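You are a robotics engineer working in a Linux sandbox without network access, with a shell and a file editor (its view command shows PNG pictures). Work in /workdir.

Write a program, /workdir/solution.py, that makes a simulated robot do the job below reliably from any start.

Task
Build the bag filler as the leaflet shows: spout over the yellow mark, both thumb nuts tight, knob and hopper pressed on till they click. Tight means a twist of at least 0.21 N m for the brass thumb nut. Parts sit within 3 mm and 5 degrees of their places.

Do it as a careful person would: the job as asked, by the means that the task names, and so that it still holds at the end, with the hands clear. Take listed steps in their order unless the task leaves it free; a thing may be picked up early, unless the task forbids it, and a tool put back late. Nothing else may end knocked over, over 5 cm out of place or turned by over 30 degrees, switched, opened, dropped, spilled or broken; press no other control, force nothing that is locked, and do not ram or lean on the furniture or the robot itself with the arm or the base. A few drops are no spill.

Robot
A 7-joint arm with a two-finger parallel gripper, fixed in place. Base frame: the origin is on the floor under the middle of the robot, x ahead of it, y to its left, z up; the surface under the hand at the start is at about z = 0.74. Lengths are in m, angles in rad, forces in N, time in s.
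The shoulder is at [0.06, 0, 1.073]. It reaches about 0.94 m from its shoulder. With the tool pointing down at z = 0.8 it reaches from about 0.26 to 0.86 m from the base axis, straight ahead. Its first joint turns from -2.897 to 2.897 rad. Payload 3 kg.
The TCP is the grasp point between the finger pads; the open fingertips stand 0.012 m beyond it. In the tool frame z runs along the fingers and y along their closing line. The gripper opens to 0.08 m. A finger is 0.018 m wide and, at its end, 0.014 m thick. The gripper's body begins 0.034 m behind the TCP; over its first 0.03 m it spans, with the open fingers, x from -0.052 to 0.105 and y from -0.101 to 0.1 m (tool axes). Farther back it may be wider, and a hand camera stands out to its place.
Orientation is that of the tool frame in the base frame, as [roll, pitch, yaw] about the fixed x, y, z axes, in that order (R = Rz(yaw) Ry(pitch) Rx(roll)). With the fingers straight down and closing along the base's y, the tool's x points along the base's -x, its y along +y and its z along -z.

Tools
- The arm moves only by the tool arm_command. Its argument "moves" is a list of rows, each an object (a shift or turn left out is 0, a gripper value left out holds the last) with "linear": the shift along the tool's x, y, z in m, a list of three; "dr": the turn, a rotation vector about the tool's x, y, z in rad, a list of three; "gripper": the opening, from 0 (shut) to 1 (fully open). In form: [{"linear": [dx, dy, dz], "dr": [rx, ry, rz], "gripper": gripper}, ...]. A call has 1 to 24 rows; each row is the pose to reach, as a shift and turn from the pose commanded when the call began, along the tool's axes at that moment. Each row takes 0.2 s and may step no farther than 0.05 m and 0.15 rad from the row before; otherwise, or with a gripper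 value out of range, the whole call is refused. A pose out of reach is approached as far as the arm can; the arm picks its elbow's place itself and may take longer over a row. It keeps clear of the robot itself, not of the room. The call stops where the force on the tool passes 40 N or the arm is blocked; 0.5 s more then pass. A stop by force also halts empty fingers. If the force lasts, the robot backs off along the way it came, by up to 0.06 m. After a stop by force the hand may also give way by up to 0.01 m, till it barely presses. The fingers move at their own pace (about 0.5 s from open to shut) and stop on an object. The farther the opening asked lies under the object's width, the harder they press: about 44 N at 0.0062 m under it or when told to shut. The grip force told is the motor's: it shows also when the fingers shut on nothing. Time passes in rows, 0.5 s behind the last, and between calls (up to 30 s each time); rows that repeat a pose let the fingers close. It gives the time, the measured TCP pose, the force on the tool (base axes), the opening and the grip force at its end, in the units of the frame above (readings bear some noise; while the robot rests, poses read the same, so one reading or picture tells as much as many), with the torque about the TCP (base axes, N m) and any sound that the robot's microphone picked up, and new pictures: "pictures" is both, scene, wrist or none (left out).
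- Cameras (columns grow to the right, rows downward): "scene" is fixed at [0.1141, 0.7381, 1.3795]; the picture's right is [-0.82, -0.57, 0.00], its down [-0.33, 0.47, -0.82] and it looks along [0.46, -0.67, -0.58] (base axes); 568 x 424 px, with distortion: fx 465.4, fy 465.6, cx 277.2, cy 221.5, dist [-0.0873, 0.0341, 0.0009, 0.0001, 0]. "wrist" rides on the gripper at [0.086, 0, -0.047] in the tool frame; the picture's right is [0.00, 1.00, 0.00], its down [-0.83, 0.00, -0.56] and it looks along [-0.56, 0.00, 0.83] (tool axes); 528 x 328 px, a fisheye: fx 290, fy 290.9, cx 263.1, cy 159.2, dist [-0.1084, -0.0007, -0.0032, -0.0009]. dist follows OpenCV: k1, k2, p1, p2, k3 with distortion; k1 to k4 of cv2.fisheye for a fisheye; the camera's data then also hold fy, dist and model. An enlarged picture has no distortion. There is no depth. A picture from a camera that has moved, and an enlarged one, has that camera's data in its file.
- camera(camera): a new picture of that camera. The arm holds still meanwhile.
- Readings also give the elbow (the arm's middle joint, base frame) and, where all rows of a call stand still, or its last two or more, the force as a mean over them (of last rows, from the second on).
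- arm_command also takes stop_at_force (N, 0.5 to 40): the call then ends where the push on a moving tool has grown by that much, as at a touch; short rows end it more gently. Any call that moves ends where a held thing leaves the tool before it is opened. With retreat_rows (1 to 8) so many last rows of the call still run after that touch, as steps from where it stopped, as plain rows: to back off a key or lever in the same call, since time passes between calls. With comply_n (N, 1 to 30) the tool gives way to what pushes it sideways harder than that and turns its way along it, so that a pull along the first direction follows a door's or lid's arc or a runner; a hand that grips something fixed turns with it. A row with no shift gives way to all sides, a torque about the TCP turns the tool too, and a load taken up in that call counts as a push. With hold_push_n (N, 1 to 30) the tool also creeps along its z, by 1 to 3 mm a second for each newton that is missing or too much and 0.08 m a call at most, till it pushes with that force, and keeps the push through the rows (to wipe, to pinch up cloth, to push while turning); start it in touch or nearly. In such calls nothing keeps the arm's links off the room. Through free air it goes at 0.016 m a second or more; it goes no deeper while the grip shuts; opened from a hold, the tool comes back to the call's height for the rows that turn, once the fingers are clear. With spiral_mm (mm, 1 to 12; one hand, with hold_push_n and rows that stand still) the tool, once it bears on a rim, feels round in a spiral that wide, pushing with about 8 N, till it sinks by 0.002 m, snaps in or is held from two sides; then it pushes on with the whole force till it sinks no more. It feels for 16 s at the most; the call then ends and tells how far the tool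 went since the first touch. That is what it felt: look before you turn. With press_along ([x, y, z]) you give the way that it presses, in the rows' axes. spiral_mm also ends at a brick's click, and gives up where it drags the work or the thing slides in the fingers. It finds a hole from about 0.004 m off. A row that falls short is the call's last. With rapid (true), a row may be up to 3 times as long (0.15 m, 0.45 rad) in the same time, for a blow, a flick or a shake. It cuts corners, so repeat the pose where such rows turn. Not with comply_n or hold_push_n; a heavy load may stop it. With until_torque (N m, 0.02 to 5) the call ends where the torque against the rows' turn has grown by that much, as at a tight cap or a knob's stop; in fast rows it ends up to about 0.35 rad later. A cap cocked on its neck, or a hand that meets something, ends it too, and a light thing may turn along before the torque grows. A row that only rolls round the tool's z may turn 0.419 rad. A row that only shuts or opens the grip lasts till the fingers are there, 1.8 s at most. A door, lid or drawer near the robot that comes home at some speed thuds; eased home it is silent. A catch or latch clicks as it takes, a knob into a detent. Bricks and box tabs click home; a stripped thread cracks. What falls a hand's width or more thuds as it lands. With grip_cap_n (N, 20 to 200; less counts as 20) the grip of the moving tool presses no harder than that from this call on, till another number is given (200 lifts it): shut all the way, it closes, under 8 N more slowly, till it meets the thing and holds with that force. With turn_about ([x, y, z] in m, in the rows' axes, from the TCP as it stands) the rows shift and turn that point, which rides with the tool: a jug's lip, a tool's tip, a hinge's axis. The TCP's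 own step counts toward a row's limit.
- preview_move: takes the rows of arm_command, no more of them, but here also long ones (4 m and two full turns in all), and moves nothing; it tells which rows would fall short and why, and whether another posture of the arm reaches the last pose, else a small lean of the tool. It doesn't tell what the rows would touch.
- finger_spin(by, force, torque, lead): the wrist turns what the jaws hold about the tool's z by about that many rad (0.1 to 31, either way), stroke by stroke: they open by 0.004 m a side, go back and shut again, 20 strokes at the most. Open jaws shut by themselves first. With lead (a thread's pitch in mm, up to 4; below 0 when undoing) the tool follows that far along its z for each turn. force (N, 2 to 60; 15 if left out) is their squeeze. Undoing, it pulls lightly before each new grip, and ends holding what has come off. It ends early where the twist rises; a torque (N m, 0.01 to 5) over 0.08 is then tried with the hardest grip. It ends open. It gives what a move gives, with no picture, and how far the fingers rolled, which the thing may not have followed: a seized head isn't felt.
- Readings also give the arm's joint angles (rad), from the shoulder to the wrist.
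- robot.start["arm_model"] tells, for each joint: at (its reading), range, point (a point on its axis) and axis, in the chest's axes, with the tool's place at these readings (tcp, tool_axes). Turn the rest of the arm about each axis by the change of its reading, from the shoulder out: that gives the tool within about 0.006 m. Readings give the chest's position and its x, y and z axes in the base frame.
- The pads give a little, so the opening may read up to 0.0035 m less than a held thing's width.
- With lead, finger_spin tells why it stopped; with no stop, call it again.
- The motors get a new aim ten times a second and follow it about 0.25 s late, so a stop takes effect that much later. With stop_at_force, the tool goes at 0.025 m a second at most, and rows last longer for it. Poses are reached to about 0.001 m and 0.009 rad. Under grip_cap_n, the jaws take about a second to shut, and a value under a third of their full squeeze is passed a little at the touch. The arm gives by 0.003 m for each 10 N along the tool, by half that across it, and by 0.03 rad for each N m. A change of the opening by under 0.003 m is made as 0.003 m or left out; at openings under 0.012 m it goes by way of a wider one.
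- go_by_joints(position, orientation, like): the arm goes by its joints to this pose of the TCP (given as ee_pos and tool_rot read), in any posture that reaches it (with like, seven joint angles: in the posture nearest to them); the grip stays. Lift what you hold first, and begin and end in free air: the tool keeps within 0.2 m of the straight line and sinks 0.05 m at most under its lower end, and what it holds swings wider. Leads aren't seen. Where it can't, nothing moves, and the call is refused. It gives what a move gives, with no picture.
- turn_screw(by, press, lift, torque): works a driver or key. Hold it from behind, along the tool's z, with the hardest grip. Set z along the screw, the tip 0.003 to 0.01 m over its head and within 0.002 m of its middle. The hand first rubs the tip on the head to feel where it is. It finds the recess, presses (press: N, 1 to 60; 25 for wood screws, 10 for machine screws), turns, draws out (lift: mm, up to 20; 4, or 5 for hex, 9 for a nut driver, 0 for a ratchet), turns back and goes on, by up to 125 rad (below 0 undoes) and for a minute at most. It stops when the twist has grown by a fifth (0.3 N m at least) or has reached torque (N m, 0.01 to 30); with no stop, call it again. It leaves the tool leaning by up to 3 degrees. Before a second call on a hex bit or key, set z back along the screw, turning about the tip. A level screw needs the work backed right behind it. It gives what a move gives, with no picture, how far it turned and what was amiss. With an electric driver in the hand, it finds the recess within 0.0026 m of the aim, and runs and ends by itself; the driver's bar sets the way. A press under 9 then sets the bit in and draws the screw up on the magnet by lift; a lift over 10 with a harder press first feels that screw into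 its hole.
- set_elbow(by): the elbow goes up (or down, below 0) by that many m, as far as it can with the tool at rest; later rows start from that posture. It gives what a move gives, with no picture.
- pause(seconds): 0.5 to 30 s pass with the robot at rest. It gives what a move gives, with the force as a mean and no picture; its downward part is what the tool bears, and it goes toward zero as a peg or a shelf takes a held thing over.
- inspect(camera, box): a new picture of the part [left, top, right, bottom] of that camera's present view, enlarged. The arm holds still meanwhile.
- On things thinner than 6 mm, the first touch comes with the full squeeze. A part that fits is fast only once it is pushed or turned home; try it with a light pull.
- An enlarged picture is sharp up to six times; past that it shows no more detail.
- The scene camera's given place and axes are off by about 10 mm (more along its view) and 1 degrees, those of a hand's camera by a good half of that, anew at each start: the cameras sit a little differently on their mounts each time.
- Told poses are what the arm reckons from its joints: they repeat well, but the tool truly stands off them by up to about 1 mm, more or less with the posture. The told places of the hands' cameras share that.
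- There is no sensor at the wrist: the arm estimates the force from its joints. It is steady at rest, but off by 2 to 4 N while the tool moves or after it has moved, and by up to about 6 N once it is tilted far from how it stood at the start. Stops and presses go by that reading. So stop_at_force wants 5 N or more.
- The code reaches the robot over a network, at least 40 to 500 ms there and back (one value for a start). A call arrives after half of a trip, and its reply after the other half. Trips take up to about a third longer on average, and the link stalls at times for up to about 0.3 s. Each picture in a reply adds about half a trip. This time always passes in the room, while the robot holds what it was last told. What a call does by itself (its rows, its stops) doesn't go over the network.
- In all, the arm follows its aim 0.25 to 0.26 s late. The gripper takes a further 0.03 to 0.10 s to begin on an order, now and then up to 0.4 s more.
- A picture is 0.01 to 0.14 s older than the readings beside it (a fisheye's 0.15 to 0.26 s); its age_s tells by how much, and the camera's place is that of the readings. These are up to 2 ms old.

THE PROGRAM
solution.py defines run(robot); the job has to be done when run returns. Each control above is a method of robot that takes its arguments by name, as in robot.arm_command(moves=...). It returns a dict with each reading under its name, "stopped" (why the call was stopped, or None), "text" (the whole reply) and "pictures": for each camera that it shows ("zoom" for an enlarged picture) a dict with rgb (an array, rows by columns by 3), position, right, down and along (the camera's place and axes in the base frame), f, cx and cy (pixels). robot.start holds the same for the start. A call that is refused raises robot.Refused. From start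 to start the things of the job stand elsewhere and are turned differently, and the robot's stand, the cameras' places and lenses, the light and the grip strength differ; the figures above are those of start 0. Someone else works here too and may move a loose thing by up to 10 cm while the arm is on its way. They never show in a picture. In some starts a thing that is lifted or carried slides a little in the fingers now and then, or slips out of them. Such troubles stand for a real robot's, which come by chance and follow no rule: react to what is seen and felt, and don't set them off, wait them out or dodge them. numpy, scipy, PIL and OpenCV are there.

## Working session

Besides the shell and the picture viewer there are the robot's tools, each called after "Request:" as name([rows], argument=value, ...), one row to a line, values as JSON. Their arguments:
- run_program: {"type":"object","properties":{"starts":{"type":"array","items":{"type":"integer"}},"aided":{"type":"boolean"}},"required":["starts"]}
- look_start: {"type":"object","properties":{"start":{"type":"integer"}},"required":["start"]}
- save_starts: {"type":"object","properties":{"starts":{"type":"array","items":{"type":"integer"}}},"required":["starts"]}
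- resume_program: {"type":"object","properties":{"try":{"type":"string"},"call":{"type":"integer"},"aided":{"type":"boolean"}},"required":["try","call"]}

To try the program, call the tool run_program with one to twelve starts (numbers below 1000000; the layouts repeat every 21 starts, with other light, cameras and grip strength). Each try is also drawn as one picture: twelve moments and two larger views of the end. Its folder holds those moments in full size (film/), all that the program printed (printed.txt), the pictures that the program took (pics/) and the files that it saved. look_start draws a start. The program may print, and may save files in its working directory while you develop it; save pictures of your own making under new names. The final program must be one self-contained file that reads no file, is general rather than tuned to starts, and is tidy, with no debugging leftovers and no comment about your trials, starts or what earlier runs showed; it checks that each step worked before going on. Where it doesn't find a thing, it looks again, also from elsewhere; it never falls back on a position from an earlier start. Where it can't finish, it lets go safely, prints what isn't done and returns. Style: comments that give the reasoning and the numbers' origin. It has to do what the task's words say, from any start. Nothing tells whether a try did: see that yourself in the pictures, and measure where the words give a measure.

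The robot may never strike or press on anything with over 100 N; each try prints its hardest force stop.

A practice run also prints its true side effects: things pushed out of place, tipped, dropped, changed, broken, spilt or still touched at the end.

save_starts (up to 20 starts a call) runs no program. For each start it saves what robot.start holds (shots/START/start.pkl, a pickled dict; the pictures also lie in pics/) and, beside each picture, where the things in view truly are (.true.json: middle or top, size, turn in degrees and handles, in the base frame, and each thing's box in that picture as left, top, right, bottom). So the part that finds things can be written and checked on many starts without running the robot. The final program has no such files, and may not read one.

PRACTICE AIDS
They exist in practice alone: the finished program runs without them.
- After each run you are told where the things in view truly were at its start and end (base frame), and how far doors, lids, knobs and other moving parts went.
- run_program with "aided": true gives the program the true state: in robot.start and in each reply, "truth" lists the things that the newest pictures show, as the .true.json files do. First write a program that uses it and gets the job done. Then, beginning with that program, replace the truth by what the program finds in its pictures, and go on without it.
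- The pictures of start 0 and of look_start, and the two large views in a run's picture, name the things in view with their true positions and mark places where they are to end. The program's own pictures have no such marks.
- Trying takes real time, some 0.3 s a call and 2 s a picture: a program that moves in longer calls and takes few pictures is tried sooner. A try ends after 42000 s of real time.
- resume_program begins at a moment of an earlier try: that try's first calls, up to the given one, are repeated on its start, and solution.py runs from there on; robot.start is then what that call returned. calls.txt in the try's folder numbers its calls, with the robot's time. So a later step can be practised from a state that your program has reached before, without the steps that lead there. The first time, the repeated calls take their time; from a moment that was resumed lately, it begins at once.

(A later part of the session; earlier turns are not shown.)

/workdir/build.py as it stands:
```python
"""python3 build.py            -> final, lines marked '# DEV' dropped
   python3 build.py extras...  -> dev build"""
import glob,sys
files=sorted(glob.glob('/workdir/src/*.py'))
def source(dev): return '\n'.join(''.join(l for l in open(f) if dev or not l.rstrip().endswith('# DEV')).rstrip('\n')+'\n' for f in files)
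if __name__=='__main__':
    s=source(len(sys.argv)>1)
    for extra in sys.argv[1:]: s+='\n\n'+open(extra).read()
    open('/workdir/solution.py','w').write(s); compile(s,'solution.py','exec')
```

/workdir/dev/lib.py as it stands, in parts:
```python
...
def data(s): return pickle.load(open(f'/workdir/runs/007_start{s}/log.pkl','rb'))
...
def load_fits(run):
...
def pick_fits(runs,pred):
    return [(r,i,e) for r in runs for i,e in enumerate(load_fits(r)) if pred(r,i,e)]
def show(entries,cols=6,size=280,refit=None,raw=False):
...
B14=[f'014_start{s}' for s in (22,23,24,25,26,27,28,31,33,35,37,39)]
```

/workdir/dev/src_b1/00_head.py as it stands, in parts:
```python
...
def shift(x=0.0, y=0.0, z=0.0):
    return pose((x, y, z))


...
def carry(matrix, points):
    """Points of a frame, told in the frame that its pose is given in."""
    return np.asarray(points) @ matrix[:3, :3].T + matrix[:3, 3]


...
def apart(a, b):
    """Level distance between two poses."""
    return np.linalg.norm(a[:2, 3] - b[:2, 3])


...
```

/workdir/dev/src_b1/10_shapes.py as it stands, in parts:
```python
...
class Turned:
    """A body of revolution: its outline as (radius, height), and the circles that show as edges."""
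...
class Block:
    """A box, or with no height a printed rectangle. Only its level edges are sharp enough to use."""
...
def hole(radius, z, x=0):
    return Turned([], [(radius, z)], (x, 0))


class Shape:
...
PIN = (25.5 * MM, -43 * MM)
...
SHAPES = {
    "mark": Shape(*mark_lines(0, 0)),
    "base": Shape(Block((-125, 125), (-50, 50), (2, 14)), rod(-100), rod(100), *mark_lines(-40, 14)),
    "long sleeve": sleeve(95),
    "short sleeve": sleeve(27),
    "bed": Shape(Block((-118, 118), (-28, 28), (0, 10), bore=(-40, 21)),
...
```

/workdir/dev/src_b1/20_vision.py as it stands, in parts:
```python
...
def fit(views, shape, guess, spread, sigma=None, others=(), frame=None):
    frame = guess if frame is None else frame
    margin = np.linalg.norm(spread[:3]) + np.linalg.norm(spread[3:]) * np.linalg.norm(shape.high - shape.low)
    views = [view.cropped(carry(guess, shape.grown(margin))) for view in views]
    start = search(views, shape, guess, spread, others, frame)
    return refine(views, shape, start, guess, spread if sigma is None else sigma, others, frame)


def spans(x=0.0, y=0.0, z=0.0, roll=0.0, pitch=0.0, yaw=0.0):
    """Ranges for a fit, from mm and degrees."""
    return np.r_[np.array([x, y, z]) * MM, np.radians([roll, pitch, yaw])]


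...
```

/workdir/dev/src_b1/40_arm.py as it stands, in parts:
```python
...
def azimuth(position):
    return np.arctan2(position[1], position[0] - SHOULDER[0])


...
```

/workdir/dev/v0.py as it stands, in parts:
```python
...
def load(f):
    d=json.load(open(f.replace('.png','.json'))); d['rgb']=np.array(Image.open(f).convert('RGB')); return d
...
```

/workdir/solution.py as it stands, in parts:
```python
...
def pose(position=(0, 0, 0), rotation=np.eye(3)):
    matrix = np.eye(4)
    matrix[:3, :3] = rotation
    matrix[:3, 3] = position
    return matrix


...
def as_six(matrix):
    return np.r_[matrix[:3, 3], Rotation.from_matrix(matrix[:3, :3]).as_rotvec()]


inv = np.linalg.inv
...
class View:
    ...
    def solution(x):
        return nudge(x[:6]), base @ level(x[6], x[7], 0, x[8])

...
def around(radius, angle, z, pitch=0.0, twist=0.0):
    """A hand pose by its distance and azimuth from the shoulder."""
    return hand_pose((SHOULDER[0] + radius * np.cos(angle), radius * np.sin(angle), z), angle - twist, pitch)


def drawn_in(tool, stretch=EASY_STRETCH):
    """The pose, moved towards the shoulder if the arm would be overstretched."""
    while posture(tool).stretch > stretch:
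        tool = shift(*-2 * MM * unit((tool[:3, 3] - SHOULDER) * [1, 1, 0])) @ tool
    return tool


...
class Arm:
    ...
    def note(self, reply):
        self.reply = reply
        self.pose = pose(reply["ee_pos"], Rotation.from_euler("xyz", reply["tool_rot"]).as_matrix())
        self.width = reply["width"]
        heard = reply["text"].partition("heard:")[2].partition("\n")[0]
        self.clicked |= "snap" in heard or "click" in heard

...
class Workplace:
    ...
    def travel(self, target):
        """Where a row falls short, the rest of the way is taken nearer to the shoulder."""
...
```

View /workdir/pics/m.png

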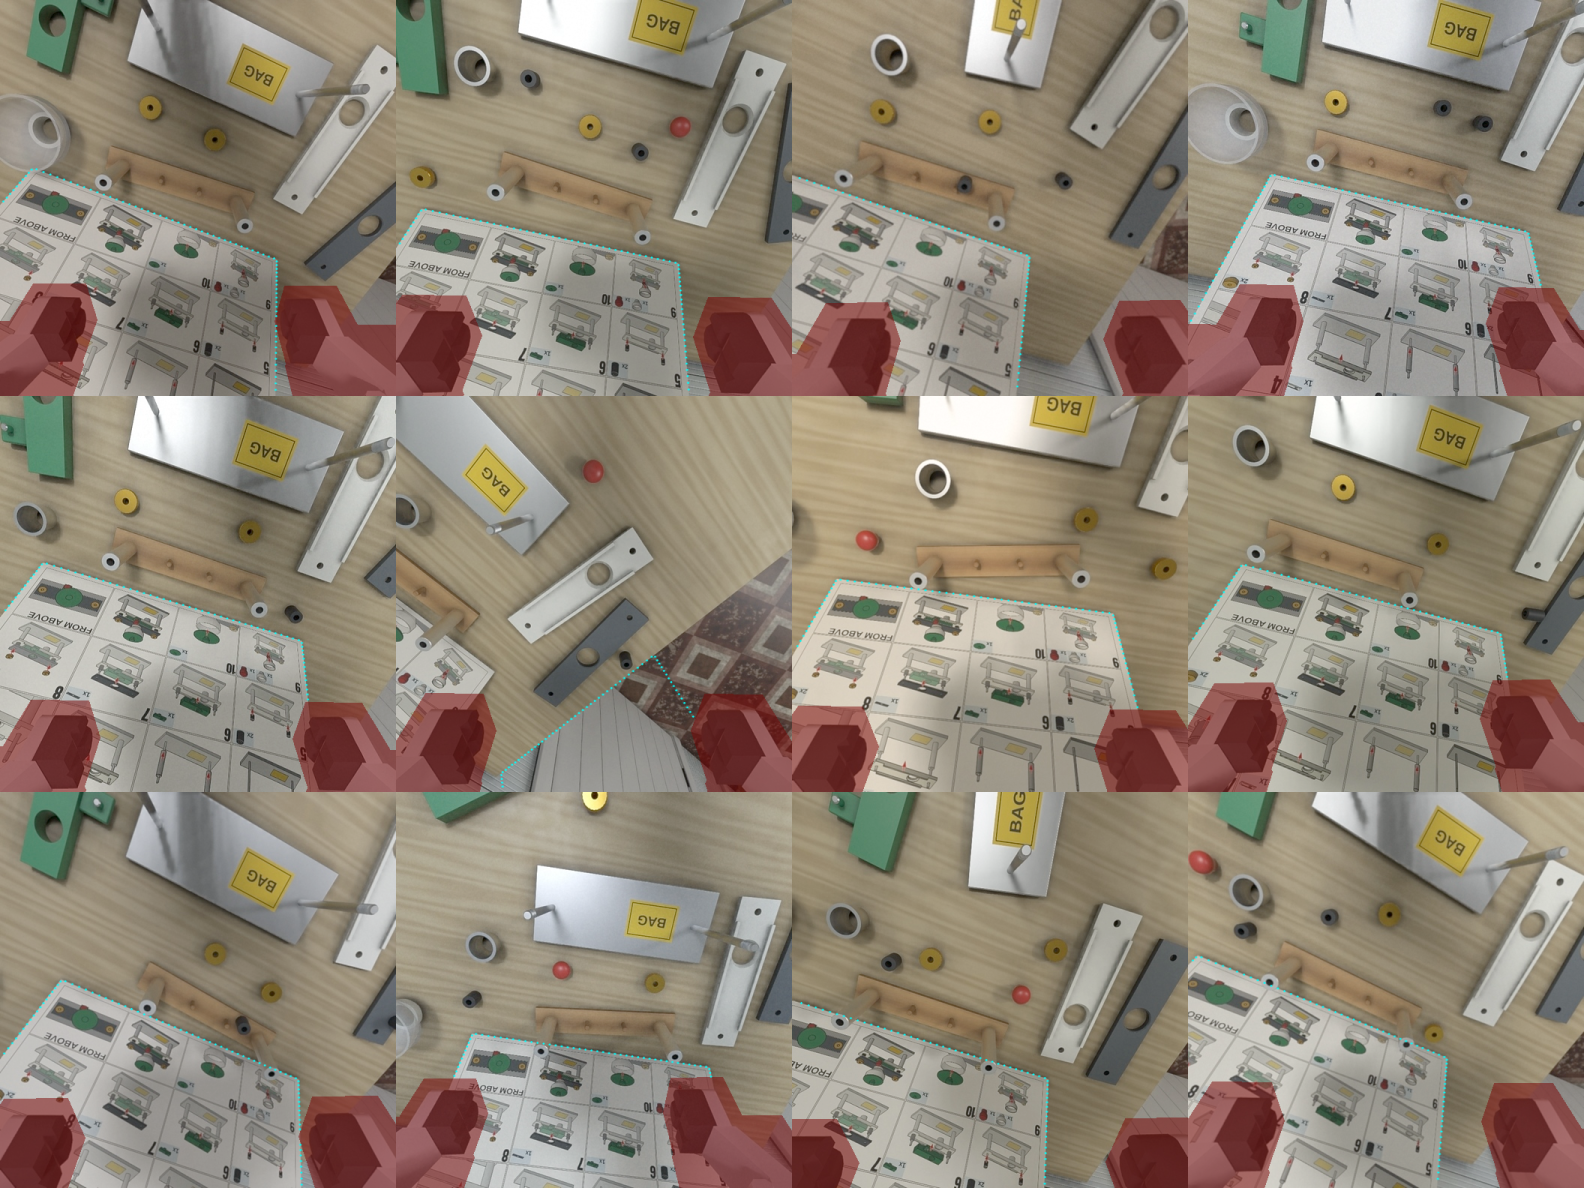

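```bash
cd /workdir && cat > dev/t_x.py <<'E'
exec(open("/workdir/dev/lib.py").read())
st=pickle.load(open('/workdir/shots/0/start.pkl','rb')); print(st.keys()); print([ (j['range']) for j in st['arm_model']['joints']] if 'joints' in st['arm_model'] else st['arm_model'])
for s in(0,14):
  for l in data(s)['log']:
    m=l['move']; print(s,l['tag'],np.round(m['joint angles'],2),round(azimuth(m['ee_pos']),2),np.round(m['ee_pos'],2)) if s==14 or l['tag']=='in' else 0
E
python3 dev/t_x.py; grep -h "out of reach" runs/014_start2[237]/printed.txt | cut -c1-170 | awk 'NR%6==1' | head -8; grep -n -A8 "^LID" runs/014_start24/printed.txt | cut -c1-230 | head -14
```

```text
dict_keys(['stopped', 'text', 'clock', 'ee_pos', 'tool_rot', 'force', 'ft_torque', 'width', 'gripper_force', 'joint angles', 'elbow', 'chest position', 'chest axes', 'pictures', 'arm_model'])
{'at': [0.12374, -0.22619, -0.35221, 2.38552, -0.0939, 0.97197, -0.16738], 'range': [[-2.86234, 2.86234], [-1.72788, 1.72788], [-2.86234, 2.86234], [0.10472, 3.03687], [-2.86234, 2.86234], [-0.57596, 3.12414], [-3.64774, 2.07694]], 'point': [[0.06, 0.0, 0.0], [0.06, 0.0, 0.0], [-0.0103, -0.0087, 0.308], [0.0681, -0.0277, 0.3253], [0.4251, -0.0957, 0.1763], [0.4251, -0.0957, 0.1763], [0.5117, -0.1104, 0.0692]], 'axis': [[0.0, 0.0, 1.0], [-0.1234, 0.9924, 0.0], [-0.2225, -0.0277, 0.9745], [0.2178, 0.9729, 0.0773], [0.8139, -0.1373, -0.5646], [0.1663, 0.9861, -0.0001], [-0.001, 0.0001, -1.0]], 'slides': [False, False, False, False, False, False, False], 'tcp': [0.5116, -0.1104, -0.0308], 'tool_axes': [[-1.0, -0.0002, 0.001], [-0.0002, 1.0, 0.0001], [-0.001, 0.0001, -1.0]]}
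0 in [-0.28 -0.53 -0.48  2.49 -0.24  1.24  0.21] -0.82 [ 0.32 -0.28  1.08]
0 in [-0.12 -0.5  -0.36  2.5  -0.17  1.22  0.15] -0.51 [ 0.39 -0.19  1.08]
0 in [ 0.07 -0.48 -0.26  2.49 -0.12  1.22  0.11] -0.21 [ 0.43 -0.08  1.08]
0 in [ 0.22 -0.47 -0.12  2.5  -0.06  1.21  0.05] 0.09 [0.44 0.03 1.08]
0 in [ 0.37 -0.46  0.01  2.5   0.01  1.21 -0.  ] 0.38 [0.41 0.14 1.08]
0 in [ 0.53 -0.47  0.14  2.5   0.07  1.21 -0.06] 0.68 [0.35 0.24 1.08]
0 in [ 0.69 -0.48  0.27  2.5   0.13  1.22 -0.11] 0.99 [0.27 0.32 1.08]
0 in [ 0.87 -0.5   0.38  2.49  0.18  1.22 -0.15] 1.28 [0.17 0.36 1.08]
14 in [ 0.44 -0.53 -0.51  2.49 -0.26  1.24  0.22] -0.12 [ 0.44 -0.05  1.08]
14 in [ 0.62 -0.51 -0.39  2.5  -0.19  1.22  0.17] 0.18 [0.43 0.07 1.08]
14 in [ 0.79 -0.49 -0.28  2.5  -0.13  1.21  0.12] 0.48 [0.4  0.18 1.08]
14 in [ 0.94 -0.47 -0.14  2.5  -0.07  1.21  0.06] 0.78 [0.33 0.27 1.08]
14 in [ 1.12 -0.46 -0.03  2.5  -0.02  1.21  0.02] 1.08 [0.24 0.34 1.08]
14 in [ 1.26 -0.46  0.11  2.5   0.05  1.21 -0.04] 1.38 [0.13 0.37 1.08]
14 in [ 1.44 -0.48  0.22  2.5   0.1   1.21 -0.09] 1.68 [0.02 0.38 1.08]
14 in [ 2.12 -0.46 -0.12  2.49 -0.05  1.21  0.05] 1.98 [-0.09  0.35  1.08]
14 out [ 2.1   0.45 -0.15  1.38  0.05  1.74 -0.04] 1.98 [-0.18  0.55  1.08]
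14 out [ 1.86  0.58 -0.27  1.2   0.12  1.84 -0.07] 1.68 [-0.01  0.62  1.08]
14 out [ 1.63  0.59 -0.38  1.19  0.17  1.85 -0.1 ] 1.38 [0.18 0.61 1.08]
14 out [ 1.41  0.61 -0.49  1.2   0.22  1.85 -0.14] 1.08 [0.35 0.55 1.08]
14 out [ 1.18  0.64 -0.6   1.19  0.28  1.86 -0.17] 0.78 [0.5  0.44 1.08]
14 out [ 0.94  0.66 -0.7   1.2   0.32  1.86 -0.2 ] 0.48 [0.61 0.29 1.08]
14 out [ 0.69  0.68 -0.79  1.19  0.37  1.88 -0.23] 0.18 [0.67 0.11 1.08]
14 out [ 0.42  0.71 -0.86  1.19  0.41  1.89 -0.25] -0.12 [ 0.67 -0.07  1.08]
14 cal [ 1.33  0.71 -0.44  0.99  0.25  1.79 -0.11] 1.08 [0.38 0.59 1.09]
14 cal [ 1.52  0.4  -0.48  1.9   0.23  0.89 -0.14] 1.08 [0.35 0.55 0.95]
14 cal [ 1.7   0.61 -0.69  1.67  0.44  1.02  1.29] 1.12 [0.35 0.61 0.95]
14 cal [ 1.69  0.47 -0.75  1.34  0.32  1.45  1.37] 1.12 [0.35 0.61 1.15]
14 cal [ 1.84 -0.1  -0.77  2.43 -0.14  0.54  0.11] 1.08 [0.31 0.46 1.  ]
14 cal [ 1.5   0.57 -0.56  1.67  0.34  1.   -1.75] 1.03 [0.4  0.58 0.95]
14 cal [ 1.48  0.44 -0.59  1.34  0.24  1.44 -1.67] 1.03 [0.4  0.58 1.15]
14 cal [ 1.36  0.53 -0.32  1.67  0.19  0.98 -3.11] 1.08 [0.38 0.59 0.95]
14 cal [ 1.36  0.4  -0.35  1.44  0.13  1.32 -3.08] 1.08 [0.38 0.59 1.11]
14 cal [ 1.66  0.55 -0.63  1.6   0.02  1.1  -1.48] 1.08 [0.38 0.59 1.  ]
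14 cal [ 1.94  0.06 -0.88  1.81  0.04  1.29 -0.04] 1.08 [0.33 0.51 1.15]
     > 307 arm_command out of reach, approached as far as the arm can: row 6 (row 6: joint 1 at its end (1 is at the shoulder); short by 0.005 m and 0.017 rad)
     > 229 arm_command out of reach, approached as far as the arm can: row 2 (row 2: joint 1 at its end (1 is at the shoulder); short by 0.03 m and 0.052 rad)
     > 304 arm_command out of reach, approached as far as the arm can: row 5 (row 5: joint 1 at its end (1 is at the shoulder); short by 0.012 m and 0.017 rad)
185:LID call 696 sim 1630 cpu 278 real 5331
186-   plan 9.14e-06 [-0.0 0.0] 0 426 [0.0 0.0 27.0] 0 #103
187-   hover [-0.2 -0.1 0.0] 0.624 0.74 #104
188-     > 705 arm_command stops so far: 1, the hardest at 40 N | stopped in row 1: the force on the tool passed its limit at 40 N (the readings are from after the stop); the commanded pose is now the measured one
189-   grip 32.2 1.3 [-0.3 1.3 -0.9] [0.4 -0.1 -0.1 3.6 -2.0 2.0] #104
190-Trouble with the lid: what the fingers felt was not the lid.
191-SURVEY call 747 sim 1730 cpu 291 real 5534 [-4.9 -1.0 2.6 3.7 5.3 5.4] lid[190.2 -485.6 756] bas[512.8 -156.9 828] lon[594.3 -214.8 801.5] lon[431.3 -99 801.5] bed[512.9 -156.9 857] spo[545.8 -180.2 838.3] sho[594.3 -214.8 872
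192:LID call 747 sim 1730 cpu 291 real 5534
193-   plan 9.12e-06 [-0.0 0.0] 0 426 [0.0 0.0 27.0] 0 #104
194-   hover [-0.2 0.0 0.0] 0.575 0.74 #105
195-   grip 22.3 46.6 [0.1 0.9 0.1] [0.5 0.3 -0.3 3.6 -7.0 2.0] #105
196-   first [0.4 0.3 -0.5 -0.0 0.3 0.0] 0.806 #106
197-   host [1.2 -1.1 -0.0 0.0 -0.0 0.0] 0.626 #107
198-   slide [0.1 -0.3 -0.4 -0.0 0.1 0.0] 0.704 False #110
```

```bash
cd /workdir && cat > dev/t_y.py <<'E'
exec(open("/workdir/dev/lib.py").read())
import re,collections
def tagged(run):
    T={}
    for l in open(f'/workdir/runs/{run}/printed.txt'):
        m=re.match(r'\s+(hover|host|check|first|slide|caught) .*#(\d+)',l)
        if m: T[int(m[2])]=m[1]
    return T
if __name__=='__main__':
  R=collections.defaultdict(list)
  for run in B14:
    T=tagged(run)
    for i,e in enumerate(load_fits(run)):
        if T.get(i)!='hover': continue
        sh=SHAPES[e['kind']]; sp=e['spread'].copy(); sp[2]=.010
        f,s=fit(e['views'],sh,e['guess'],sp,others=e['others'],frame=e['frame'])
        false=[fit(e['views'],sh,shift(*d)@e['found'],e['spread'],others=e['others'],frame=e['frame'])[1] for d in np.array([(1,0),(0,1),(-1,0),(0,-1)])*.016]
        R[e['kind']].append(f"{e['support']:.2f}/{s:.2f}/{(f-e['guess'])[2,3]*1e3:.1f}/{max(false):.2f}")
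  for k,v in R.items(): print(k,' '.join(v))
E
python3 dev/t_y.py
```

```text
long sleeve 0.82/0.81/-0.2/0.35 0.84/0.87/-0.5/0.39 0.79/0.81/-0.5/0.33 0.81/0.82/-0.7/0.33 0.80/0.77/-0.4/0.29 0.79/0.83/-0.4/0.30 0.86/0.90/-0.6/0.34 0.84/0.84/-0.2/0.34 0.83/0.87/-0.7/0.34 0.89/0.83/-0.8/0.32 0.79/0.85/-0.6/0.40 0.79/0.89/-0.6/0.29 0.79/0.83/-0.4/0.28 0.81/0.82/-0.3/0.28 0.79/0.80/-0.6/0.29 0.76/0.78/-0.5/0.26 0.87/0.84/-0.7/0.27 0.84/0.87/-0.5/0.32 0.84/0.88/-0.2/0.32 0.80/0.86/-0.4/0.36 0.48/0.79/7.4/0.37 0.77/0.82/-0.4/0.28 0.77/0.87/-0.6/0.33
bed 0.88/0.88/-0.2/0.62 0.92/0.96/-0.2/0.48 0.91/0.87/-0.6/0.41 0.93/0.93/0.2/0.69 0.95/0.96/-0.4/0.59 0.19/0.26/-7.7/0.30 0.93/0.89/-0.5/0.63 0.91/0.92/-0.0/0.65 0.47/0.43/-1.5/0.49 0.87/0.89/-0.5/0.55 0.95/0.95/-0.2/0.56
spout 0.97/0.97/-0.0/0.20 0.97/0.98/-0.0/0.18 0.10/0.15/-9.5/0.21 0.97/0.97/0.2/0.18 0.98/0.98/0.3/0.29 0.97/0.97/-0.1/0.24 0.92/0.92/-0.2/0.18 0.93/0.93/0.0/0.18 0.98/0.97/-0.1/0.19 0.96/0.96/0.0/0.15 0.19/0.26/7.1/0.27
short sleeve 0.72/0.74/-0.2/0.30 0.70/0.73/-0.3/0.33 0.66/0.73/-0.7/0.31 0.69/0.69/-0.5/0.27 0.77/0.78/-0.4/0.21 0.73/0.74/-0.6/0.40 0.74/0.74/-0.4/0.40 0.64/0.75/-1.1/0.31 0.69/0.78/-1.5/0.37 0.57/0.71/-0.9/0.24 0.65/0.73/-0.8/0.21 0.73/0.72/-0.6/0.25 0.41/0.80/-2.3/0.23
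slide 0.81/0.82/-0.1/0.26 0.79/0.78/0.2/0.48 0.86/0.85/-0.0/0.42
top plate 0.99/0.99/-0.1/0.35 1.00/1.00/-0.5/0.64 0.98/0.99/-0.6/0.61 1.00/0.99/-0.7/0.56
nut 0.83/0.86/0.1/0.26 0.67/0.84/0.9/0.22 0.90/0.89/-0.1/0.27 0.86/0.90/-0.2/0.30 0.90/0.87/0.3/0.25 0.83/0.84/0.4/0.20
knob 0.74/0.80/0.6/0.26 0.67/0.84/0.8/0.35 0.63/0.82/0.6/0.23
hopper 0.96/0.95/0.2/0.26 0.96/0.99/-0.4/0.27 0.92/0.99/-0.6/0.27 0.98/0.97/-0.1/0.24
lid 0.62/0.85/0.7/0.22 0.57/0.80/1.0/0.23 0.85/0.80/0.5/0.22 0.77/0.80/0.3/0.23
```

```bash
cd /workdir && cat > dev/x_elbow.py <<'E'
def run(robot):
    w=Workplace(robot); a=w.arm
    def J(t): print(t,np.round(a.reply['joint angles'],2),round(a.reply['clock'],1),np.round(as_six(inv(a.aim)@a.pose)*1e3,1))
    def loop():
        for r,an in((.42,-1.3),(.42,1.5),(.68,1.5),(.68,-.5)): w.travel(drawn_in(around(r,an,1.08,.25)))
    loop(); J('loop')
    a.note(robot.set_elbow(by=0.2)); J('elbow'); print(a.reply['text'][-160:])
    loop(); loop(); J('loop2')
    w.travel(around(.5,0,.95)); J('mid')
    a.note(robot.set_elbow(by=0.2)); J('elbow'); print(a.reply['text'][-160:])
    loop(); w.travel(around(.42,0,1.08,.25)); J('in')
    a.note(robot.set_elbow(by=0.2)); J('elbow')
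    loop(); w.travel(around(.5,0,1.08,.25)); J('in')
    q=np.array(a.reply['joint angles']); q[0]=0; q[2]=q[4]=0
    a.note(robot.go_by_joints(position=a.reply['ee_pos'],orientation=a.reply['tool_rot'],like=q.tolist())); J('joints'); print(a.reply['text'][-160:])
E
python3 build.py dev/x_elbow.py; sed -i 's/^.*say(.*# DEV$//' solution.py; python3 -c "compile(open('/workdir/solution.py').read(),'s','exec')"
```

```text
(no output)
```

Request:
run_program(starts=[0], aided=true)

```text
start 0: the program crashed; ended at 109 s after 29 calls; force stops 0; side effects: none; picture: runs/015_start0/film.png
truly, at the start (base frame, m): filler base middle [0.579, 0.159, 0.827], turned -89.0 degrees; long sleeve middle [0.76, 0.245, 0.795], turned 90.0 degrees; short sleeve middle [0.801, 0.44, 0.764], turned 34.0 degrees; long sleeve middle [0.76, 0.065, 0.795], turned 90.0 degrees; short sleeve middle [0.492, 0.182, 0.753], turned 154.0 degrees; white slide bed middle [0.565, 0.345, 0.748], turned -2.0 degrees; steel spout middle [0.698, 0.0, 0.76], turned 95.0 degrees; green portion slide middle [0.543, -0.084, 0.756], turned -27.0 degrees; grey top plate middle [0.69, 0.442, 0.745], turned 11.0 degrees; green hopper lid middle [0.514, -0.261, 0.756], turned -48.0 degrees; brass thumb nut middle [0.682, 0.197, 0.748], turned -133.0 degrees; brass thumb nut middle [0.662, -0.072, 0.748], turned -15.0 degrees; red slide knob middle [0.696, 0.093, 0.756], turned 82.0 degrees; hopper middle [0.709, -0.165, 0.779], turned -175.0 degrees; grinding cone middle [0.655, -0.305, 0.783], turned -90.0 degrees; wooden mill drawer middle [0.596, -0.405, 0.762], turned -90.0 degrees
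truly, at the end (base frame, m): filler base middle [0.579, 0.159, 0.827], turned -89.0 degrees; long sleeve middle [0.76, 0.245, 0.795], turned 90.0 degrees; short sleeve middle [0.801, 0.44, 0.764], turned 34.0 degrees; long sleeve middle [0.76, 0.065, 0.795], turned 90.0 degrees; short sleeve middle [0.492, 0.182, 0.753], turned 154.0 degrees; white slide bed middle [0.565, 0.345, 0.748], turned -2.0 degrees; steel spout middle [0.698, 0.0, 0.76], turned 95.0 degrees; green portion slide middle [0.543, -0.084, 0.756], turned -27.0 degrees; grey top plate middle [0.69, 0.442, 0.745], turned 11.0 degrees; green hopper lid middle [0.514, -0.261, 0.756], turned -48.0 degrees; brass thumb nut middle [0.682, 0.197, 0.748], turned -133.0 degrees; brass thumb nut middle [0.662, -0.072, 0.748], turned -15.0 degrees; red slide knob middle [0.696, 0.093, 0.756], turned 82.0 degrees; hopper middle [0.709, -0.165, 0.779], turned -175.0 degrees; grinding cone middle [0.655, -0.305, 0.783], turned -90.0 degrees; wooden mill drawer middle [0.596, -0.405, 0.762], turned -90.0 degrees
loop [-0.39  0.64 -0.17  1.1   0.09  1.66 -0.04] 25.4 [ 0.1  0.3 -0.1  1.7 -4.  -0.4]
elbow [-0.39  0.63 -0.17  1.1   0.09  1.66 -0.04] 26.3 [ 0.2  0.2 -0.3  1.7 -4.  -0.4]

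out of reach, approached as far as the arm can: row 1
chest position: [-0.0001, 0.0002, 1.0728]
chest axes: [[1.0, 0.0, 0.0], [0.0, 1.0, 0.0], [0.0, 0.0, 1.0]]
loop2 [-0.72  0.66  0.36  1.08 -0.19  1.68  0.09] 76.9 [ 0.4 -0.3  0.1 -2.2  3.  -5.2]
mid [-0.63  0.04  0.63  2.37 -0.04  0.74  0.03] 80.3 [ 0.3 -0.7 -0.2  1.6  1.   1.6]
elbow [-0.63  0.04  0.63  2.37 -0.04  0.74  0.03] 81.2 [ 0.2 -0.7 -0.2  1.6  1.   1.6]

out of reach, approached as far as the arm can: row 1
chest position: [-0.0001, 0.0002, 1.0728]
chest axes: [[1.0, 0.0, 0.0], [0.0, 1.0, 0.0], [0.0, 0.0, 1.0]]
Traceback (most recent call last):
  File "solution.py", line 1786, in run
    loop(); w.travel(around(.42,0,1.08,.25)); J('in')
    ~~~~^^
  File "solution.py", line 1780, in loop
    for r,an in((.42,-1.3),(.42,1.5),(.68,1.5),(.68,-.5)): w.travel(drawn_in(around(r,an,1.08,.25)))
                                                           ~~~~~~~~^^^^^^^^^^^^^^^^^^^^^^^^^^^^^^^^^
  File "solution.py", line 1267, in travel
    raise Trouble("the arm was stopped on its way")
<run_path>.Trouble: the arm was stopped on its way
```

```bash
cd /workdir && cat > dev/x_elbow.py <<'E'
def run(robot):
    w=Workplace(robot); a=w.arm
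    def J(t): print(t,np.round(a.reply['joint angles'],2),round(a.reply['clock']))
    def go(r,an,z=1.08,p=.25):
        try: w.travel(drawn_in(around(r,an,z,p)))
        except Trouble: print('T',[l for l in a.reply['text'].split('\n') if 'reach' in l or 'stop' in l][0][-110:])
        J(f'{r} {an}')
    def reset():
        q=np.array(a.reply['joint angles']); q[0]=azimuth(a.pose[:3,3]); q[2]=q[4]=0
        a.note(robot.go_by_joints(position=a.reply['ee_pos'],orientation=a.reply['tool_rot'],like=q.tolist())); J('joints'); print(np.round(as_six(inv(a.aim)@a.pose)*1e3,1)); a.aim=a.pose
    def loop():
        for r,an in((.42,-1.3),(.42,1.5),(.68,1.5),(.68,-.5)): go(r,an)
    loop(); loop(); go(.5,0,.95,0); loop(); go(.5,0,1.12,0); reset(); print(a.reply['text'][:60]); loop()
E
python3 build.py dev/x_elbow.py; sed -i 's/^.*say(.*# DEV$//' solution.py
```

```text
(no output)
```

Request:
run_program(starts=[0], aided=true)

```text
start 0: the program ran to its end; ended at 106 s after 27 calls; force stops 0; side effects: none; picture: runs/016_start0/film.png
truly, at the start (base frame, m): filler base middle [0.579, 0.159, 0.827], turned -89.0 degrees; long sleeve middle [0.76, 0.245, 0.795], turned 90.0 degrees; short sleeve middle [0.801, 0.44, 0.764], turned 34.0 degrees; long sleeve middle [0.76, 0.065, 0.795], turned 90.0 degrees; short sleeve middle [0.492, 0.182, 0.753], turned 154.0 degrees; white slide bed middle [0.565, 0.345, 0.748], turned -2.0 degrees; steel spout middle [0.698, 0.0, 0.76], turned 95.0 degrees; green portion slide middle [0.543, -0.084, 0.756], turned -27.0 degrees; grey top plate middle [0.69, 0.442, 0.745], turned 11.0 degrees; green hopper lid middle [0.514, -0.261, 0.756], turned -48.0 degrees; brass thumb nut middle [0.682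, 0.197, 0.748], turned -133.0 degrees; brass thumb nut middle [0.662, -0.072, 0.748], turned -15.0 degrees; red slide knob middle [0.696, 0.093, 0.756], turned 82.0 degrees; hopper middle [0.709, -0.165, 0.779], turned -175.0 degrees; grinding cone middle [0.655, -0.305, 0.783], turned -90.0 degrees; wooden mill drawer middle [0.596, -0.405, 0.762], turned -90.0 degrees
truly, at the end (base frame, m): filler base middle [0.579, 0.159, 0.827], turned -89.0 degrees; long sleeve middle [0.76, 0.245, 0.795], turned 90.0 degrees; short sleeve middle [0.801, 0.44, 0.764], turned 34.0 degrees; long sleeve middle [0.76, 0.065, 0.795], turned 90.0 degrees; short sleeve middle [0.492, 0.182, 0.753], turned 154.0 degrees; white slide bed middle [0.565, 0.345, 0.748], turned -2.0 degrees; steel spout middle [0.698, 0.0, 0.76], turned 95.0 degrees; green portion slide middle [0.543, -0.084, 0.756], turned -27.0 degrees; grey top plate middle [0.69, 0.442, 0.745], turned 11.0 degrees; green hopper lid middle [0.514, -0.261, 0.756], turned -48.0 degrees; brass thumb nut middle [0.682, 0.197, 0.748], turned -133.0 degrees; brass thumb nut middle [0.662, -0.072, 0.748], turned -15.0 degrees; red slide knob middle [0.696, 0.093, 0.756], turned 82.0 degrees; hopper middle [0.709, -0.165, 0.779], turned -175.0 degrees; grinding cone middle [0.655, -0.305, 0.783], turned -90.0 degrees; wooden mill drawer middle [0.596, -0.405, 0.762], turned -90.0 degrees
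0.42 -1.3 [-0.48 -0.34 -0.75  2.27 -0.2   1.38  0.19] 4
0.42 1.5 [ 0.92 -0.28  0.54  2.27  0.12  1.36 -0.12] 12
0.68 1.5 [ 1.16  0.7   0.55  1.08 -0.31  1.7   0.15] 15
0.68 -0.5 [-0.4   0.64 -0.16  1.09  0.09  1.67 -0.04] 24
0.42 -1.3 [-0.75 -0.27 -0.51  2.27 -0.12  1.37  0.11] 28
0.42 1.5 [ 0.64 -0.35  0.79  2.26  0.22  1.38 -0.2 ] 36
0.68 1.5 [ 1.05  0.76  0.77  1.07 -0.45  1.73  0.22] 39
0.68 -0.5 [-0.59  0.64  0.15  1.09 -0.08  1.67  0.04] 48
0.5 0 [-0.36  0.03  0.36  2.37 -0.02  0.74  0.02] 52
0.42 -1.3 [-1.03 -0.25 -0.26  2.27 -0.05  1.36  0.05] 56
0.42 1.5 [ 0.39 -0.47  0.99  2.26  0.34  1.42 -0.31] 64
0.68 1.5 [ 0.98  0.82  0.93  1.06 -0.56  1.76  0.26] 67
0.68 -0.5 [-0.74  0.67  0.38  1.08 -0.21  1.69  0.1 ] 76
0.5 0 [-0.7  -0.23  0.65  2.14  0.15  1.18 -0.12] 80
joints [-0.09 -0.18  0.08  2.15  0.01  1.17 -0.01] 81
[ 0.2 -0.1  0.3  1.6 -6.  -1.6]
clock: 81.4
ee_pos: [0.5598, -0.0001, 1.1197]
tool_rot: [-3.
0.42 -1.3 [-0.72 -0.28 -0.54  2.27 -0.13  1.37  0.12] 86
0.42 1.5 [ 0.66 -0.34  0.77  2.27  0.21  1.38 -0.19] 94
0.68 1.5 [ 1.06  0.75  0.75  1.07 -0.44  1.73  0.21] 97
0.68 -0.5 [-0.58  0.64  0.13  1.08 -0.06  1.68  0.04] 106
```

```bash
cd /workdir && cat > dev/t_x.py <<'E'
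src=open("/workdir/dev/t_y.py").read().split("if __name__")[0]; exec(src)
SHAPES['bed'].pieces[0].bore_radius=.0195
R=collections.defaultdict(list)
for run in B14:
    T=tagged(run)
    for i,e in enumerate(load_fits(run)):
        if T.get(i) not in('host','check') or (e['kind'] in('base','long sleeve') and len(R[T[i],e['kind']])>11): continue
        sh=SHAPES[e['kind']]; sp=e['spread'].copy(); sp[2]=.003
        f,s=fit(e['views'],sh,e['guess'],sp,others=e['others'],frame=e['frame'])
        R[T[i],e['kind']].append(f"{e['support']:.2f}/{s:.2f}/{(f-e['guess'])[2,3]*1e3:.1f}/{apart(f,e['guess'])*1e3:.1f}")
for k,v in R.items(): print(*k,' '.join(v))
E
python3 dev/t_x.py
```

```text
host base 0.84/0.85/-0.7/0.1 0.85/0.86/-0.3/0.2 0.86/0.88/-0.8/0.5 0.86/0.85/-0.9/0.4 0.90/0.91/-0.2/0.0 0.74/0.79/-1.8/0.8 0.85/0.86/0.3/0.4 0.84/0.84/0.2/0.3 0.70/0.81/-2.5/1.7 0.83/0.82/0.2/0.9 0.83/0.83/0.1/0.3 0.74/0.83/-1.3/0.7
check long sleeve 0.69/0.82/-0.7/0.7 0.64/0.70/-0.5/0.4 0.74/0.84/-0.5/0.6 0.79/0.91/-0.5/0.8 0.79/0.81/-0.1/1.0 0.81/0.78/0.0/0.2 0.79/0.82/-0.4/0.8 0.82/0.83/-0.5/0.9 0.83/0.86/-0.6/0.7 0.77/0.82/-0.5/0.7 0.75/0.81/-0.9/0.2 0.79/0.78/-0.6/1.1
check bed 0.91/0.89/-0.5/0.7 0.91/0.91/0.0/0.0 0.88/0.89/0.3/0.9 0.93/0.92/-0.2/0.5 0.89/0.90/-0.5/0.5 0.92/0.92/-0.6/0.3 0.91/0.92/-0.6/0.6 0.92/0.93/-0.6/1.3 0.90/0.89/-0.4/0.4
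host bed 0.89/0.89/-0.5/0.5 0.93/0.91/-0.6/0.4 0.85/0.84/0.3/0.9 0.78/0.79/-0.7/0.9 0.94/0.94/-0.1/0.8 0.91/0.90/-0.7/0.1 0.88/0.86/-0.5/0.2 0.91/0.91/-0.2/0.5 0.91/0.91/-0.7/0.8 0.92/0.92/-0.8/1.1 0.94/0.94/-0.5/0.8 0.92/0.91/-0.4/0.2
check spout 0.46/0.93/-0.4/0.3 0.45/1.00/-0.7/0.3 0.44/0.78/-1.1/1.2 0.53/0.89/-1.4/0.9 0.56/0.75/-1.5/1.2 0.57/0.71/-1.2/1.7 0.75/1.00/-1.4/0.3 0.46/1.00/-0.4/0.2 0.51/1.00/-1.0/0.2 0.59/0.69/-1.1/2.1 0.97/1.00/-0.3/1.1 0.46/1.00/-0.7/0.5 0.54/1.00/-1.5/0.1
check short sleeve 0.69/0.82/-0.8/1.1 0.77/0.78/-0.7/1.0 0.73/0.78/-1.1/1.1 0.72/0.68/-0.6/1.1 0.72/0.67/-1.0/1.8 0.73/0.85/-0.9/1.5 0.73/0.71/-0.8/1.1
check slide 0.75/0.72/0.6/0.9 0.77/0.78/-0.1/0.5 0.75/0.74/-0.1/0.8
check top plate 0.87/0.88/0.5/0.4 0.96/0.94/-0.5/0.3 0.91/0.91/-0.3/1.0
check nut 0.76/0.78/1.0/1.0 0.70/0.74/0.6/0.9 0.75/0.78/1.1/1.2 0.75/0.75/0.4/0.9 0.80/0.77/0.3/0.2 0.74/0.74/-0.3/0.1 0.81/0.82/0.4/0.2 0.77/0.76/-0.5/0.3 0.80/0.80/0.5/0.3 0.81/0.81/-0.2/0.4 0.80/0.80/0.4/0.2 0.76/0.75/-0.1/0.3
host slide 0.71/0.73/1.8/0.4 0.52/0.46/3.3/6.1 0.52/0.36/4.1/5.6
check knob 0.84/0.89/-0.5/0.8 0.85/0.87/0.3/1.3 0.87/0.90/0.5/0.3
host top plate 0.90/0.89/-0.3/0.6 0.98/0.98/-0.5/0.5 0.97/0.97/-0.5/0.8
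check hopper 0.73/0.89/-0.7/0.3 0.45/0.96/-1.6/0.5 0.48/0.89/-1.2/0.6 0.50/0.90/-1.8/1.2 0.65/0.89/-1.0/0.9
host hopper 0.63/0.94/-1.2/0.2 0.60/0.92/-1.1/0.2 0.59/0.91/-1.3/0.4
check lid 0.71/0.75/0.1/0.4 0.58/0.76/-1.0/1.1 0.65/0.75/-0.7/0.2
```

```bash
cd /workdir && cat > dev/t_x.py <<'E'
src=open("/workdir/dev/t_y.py").read().split("if __name__")[0]; exec(src)
runs=['014_start24','014_start26','014_start28']
T={r:tagged(r) for r in runs}
E_=pick_fits(runs,lambda r,i,e:T[r].get(i)=='host' and e['kind']=='slide')
show(E_,cols=3,size=560)
for r in runs: print(''.join([l for l in open(f'/workdir/runs/{r}/printed.txt').read().split('KNOB')[1].split('HOPPER')[0].splitlines(True) if l.strip()[:4] in('host','down','spir','pres','slid')]))
E
python3 dev/t_x.py
```

```text
   host [-1.1 -0.4 0.0 0.0 -0.0 6.5] 0.706 #89
   slide [1.1 -0.4 -0.5 0.0 -14.6 0.0] 0.846 True #92
   slide [-0.0 -0.0 0.0 -0.0 -0.1 -0.0] 0.769 False #95
   down [1.4 0.0 -0.3] [0.1 2.0 0.8] #95
   press [0.6 0.4 -0.6] [-0.7 1.9 10.3] #96
   press [0.9 1.0 -1.5] [-3.2 4.2 17.0] #96

   host [0.3 -1.7 -0.0 0.0 0.0 12.3] 0.518 #77
   slide [-0.1 0.1 -1.1 0.0 0.2 -0.0] 0.639 False #80
   down [0.1 -1.1 -1.0] [-0.4 -0.8 4.7] #80
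   press [0.4 0.6 -1.2] [-3.4 -1.9 13.2] #81
   press [0.5 0.8 -2.3] [-5.4 -2.5 17.9] #81

   host [0.4 -1.6 0.0 0.0 0.0 -20.4] 0.518 #77
   slide [1.9 0.2 -1.0 0.0 -74.5 -0.0] 0.92 True #80
   slide [-0.2 0.0 -0.3 0.0 -0.2 0.0] 0.92 False #83
   down [0.2 -0.3 0.9] [-2.1 -1.2 3.7] #83
   press [0.4 -0.0 -1.0] [-4.9 -2.9 14.9] #84
   press [0.8 0.1 -2.2] [-8.1 -5.1 23.1] #84
```

View /workdir/pics/m.png

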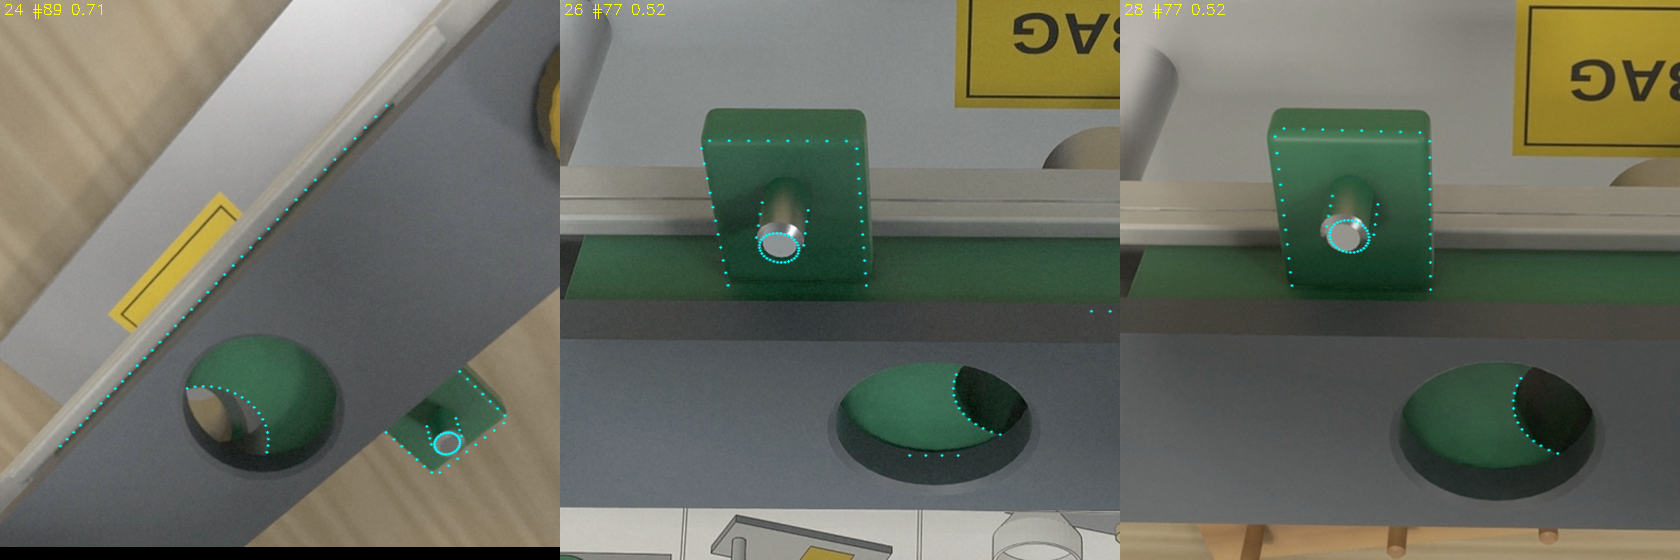

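```bash
cd /workdir && cat > dev/t_x.py <<'E'
src=open("/workdir/dev/t_y.py").read().split("if __name__")[0]; exec(src)
runs=['014_start24','014_start26','014_start28']
T={r:tagged(r) for r in runs}
E_=pick_fits(runs,lambda r,i,e:T[r].get(i) in('host','hover','check') and e['kind']=='slide')
print([T[r][i] for r,i,e in E_])
for x0,x1,y0,un,pin,px,py in [(12.5,38.5,-56,False,3.3,25.5,-43),(12.5,38.5,-56,True,3.3,25.5,-43),(12,39,-56,True,3.3,25.5,-43),(11.5,39,-56,True,3.1,25.2,-43),(11.5,38.5,-56,True,3.1,25,-43),(11.2,38.8,-56,True,3.1,25,-43),(11.2,38.8,-56.5,True,3.1,25,-42.5),(11.2,38.8,-56,True,3.1,25,-42),(11.5,38.5,-55.5,True,3.1,25,-42.5)]:
    sh=Shape(Block((-69, 69), (-22, 22), (0, 26)), Block((x0,x1), (y0, -21), (10, 20), un), hole(16, 26, -20), Turned([(4, 20), (4, 32)], [(pin, 32)], (px, py)))
    o=[]
    for r,i,e in E_:
        f,s=fit(e['views'],sh,e['guess'],spans(4,4,2,yaw=2),others=e['others'],frame=e['frame'])
        d=(inv(e['guess'])@f)[:3,3]*1e3; o.append((s,f"{s:.2f}"+(f"({d[0]:.1f},{d[1]:.1f},{d[2]:.1f})" if T[r][i]=='host' else '')))
    print(x0,x1,y0,un,pin,px,py,round(np.mean([a for a,b in o]),3),*[b for a,b in o])
E
python3 dev/t_x.py
```

```text
['hover', 'check', 'host', 'hover', 'check', 'host', 'hover', 'check', 'host']
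12.5 38.5 -56 False 3.3 25.5 -43 0.702 0.82 0.72 0.73(-0.5,-0.1,1.4) 0.78 0.79 0.53(0.4,-1.6,-0.1) 0.85 0.74 0.35(0.5,-4.3,2.6)
12.5 38.5 -56 True 3.3 25.5 -43 0.676 0.74 0.69 0.72(-0.5,-0.1,1.4) 0.78 0.75 0.52(0.3,-0.7,-0.7) 0.83 0.71 0.34(0.6,-4.0,2.2)
12 39 -56 True 3.3 25.5 -43 0.709 0.75 0.74 0.68(-0.7,-0.1,1.2) 0.80 0.75 0.54(0.1,-0.3,-0.9) 0.81 0.75 0.56(0.3,-0.3,-0.6)
11.5 39 -56 True 3.1 25.2 -43 0.686 0.77 0.73 0.67(-1.0,-0.2,0.8) 0.81 0.73 0.43(0.6,0.1,-2.4) 0.78 0.73 0.54(0.4,-0.1,-0.9)
11.5 38.5 -56 True 3.1 25 -43 0.67 0.71 0.68 0.60(-0.7,-0.1,1.1) 0.77 0.72 0.52(0.4,-2.0,0.1) 0.77 0.70 0.55(0.4,-0.8,-0.0)
11.2 38.8 -56 True 3.1 25 -43 0.673 0.73 0.71 0.66(-0.7,-0.1,1.2) 0.81 0.72 0.46(0.8,0.4,-2.8) 0.77 0.68 0.52(1.0,0.7,-2.5)
11.2 38.8 -56.5 True 3.1 25 -42.5 0.666 0.72 0.71 0.62(-0.0,0.1,2.7) 0.78 0.73 0.52(1.0,-1.0,-2.9) 0.74 0.66 0.51(1.3,-0.0,-2.6)
11.2 38.8 -56 True 3.1 25 -42 0.663 0.71 0.71 0.60(0.2,0.2,3.2) 0.76 0.71 0.60(1.1,-0.8,-3.1) 0.73 0.67 0.48(0.5,-1.0,-3.0)
11.5 38.5 -55.5 True 3.1 25 -42.5 0.655 0.65 0.69 0.63(-0.4,-0.0,1.9) 0.73 0.73 0.49(0.7,-0.5,-3.2) 0.76 0.68 0.54(0.5,-1.4,0.3)
```

```bash
cd /workdir && cat > dev/t_x.py <<'E'
src=open("/workdir/dev/t_y.py").read().split("if __name__")[0]; exec(src)
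runs=['014_start24','014_start26','014_start28']
T={r:tagged(r) for r in runs}
E_=pick_fits(runs,lambda r,i,e:T[r].get(i) in('host','hover','check') and e['kind']=='slide')
for x0,x1,y0,un,pin,zc in [(12,39,-56,False,3.2,31.2),(12,39,-56,False,3.1,31),(12,39,-56,False,3.0,31),(12,39,-56,True,3.1,31),(12,39,-55.5,False,3.1,31),(12.3,38.7,-55.5,False,3.1,31)]:
    sh=Shape(Block((-69, 69), (-22, 22), (0, 26)), Block((x0,x1), (y0, -21), (10, 20), un), hole(16, 26, -20), Turned([(4, 20), (4, zc),(pin,32)], [(pin, 32),(4,zc)], (25.5, -43)))
    o=[]
    for r,i,e in E_:
        f,s=fit(e['views'],sh,e['guess'],spans(3,3,1.5,yaw=1),others=e['others'],frame=e['frame'])
        d=(carry(inv(e['guess'])@f,[*PIN,.03])-[*PIN,.03])*1e3; o.append((s,f"{s:.2f}"+(f"({d[0]:.1f},{d[1]:.1f},{d[2]:.1f})" if T[r][i]=='host' else '')))
    print(x0,x1,y0,un,pin,zc,round(np.mean([a for a,b in o]),3),*[b for a,b in o])
E
python3 dev/t_x.py
```

```text
12 39 -56 False 3.2 31.2 0.706 0.79 0.70 0.69(-0.1,0.1,2.1) 0.80 0.72 0.57(0.1,-3.6,1.3) 0.78 0.70 0.61(0.4,-2.0,-0.3)
12 39 -56 False 3.1 31 0.703 0.78 0.70 0.69(0.0,0.2,2.4) 0.81 0.72 0.49(0.8,-1.3,-1.1) 0.76 0.71 0.67(0.3,-2.4,0.4)
12 39 -56 False 3.0 31 0.721 0.81 0.71 0.74(0.1,0.2,2.5) 0.80 0.73 0.57(0.3,-3.2,1.0) 0.76 0.72 0.66(0.4,-2.2,0.2)
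12 39 -56 True 3.1 31 0.711 0.79 0.71 0.71(-0.0,0.1,2.3) 0.81 0.73 0.52(0.4,-2.7,0.3) 0.79 0.73 0.62(0.4,-2.1,-0.0)
12 39 -55.5 False 3.1 31 0.69 0.78 0.70 0.69(0.0,0.2,2.4) 0.81 0.72 0.51(0.8,-1.1,-1.4) 0.76 0.69 0.55(0.6,-1.4,-1.1)
12.3 38.7 -55.5 False 3.1 31 0.699 0.76 0.70 0.76(-0.0,0.2,2.3) 0.80 0.73 0.49(0.9,-1.3,-1.2) 0.79 0.70 0.56(0.6,-1.9,-0.4)
```

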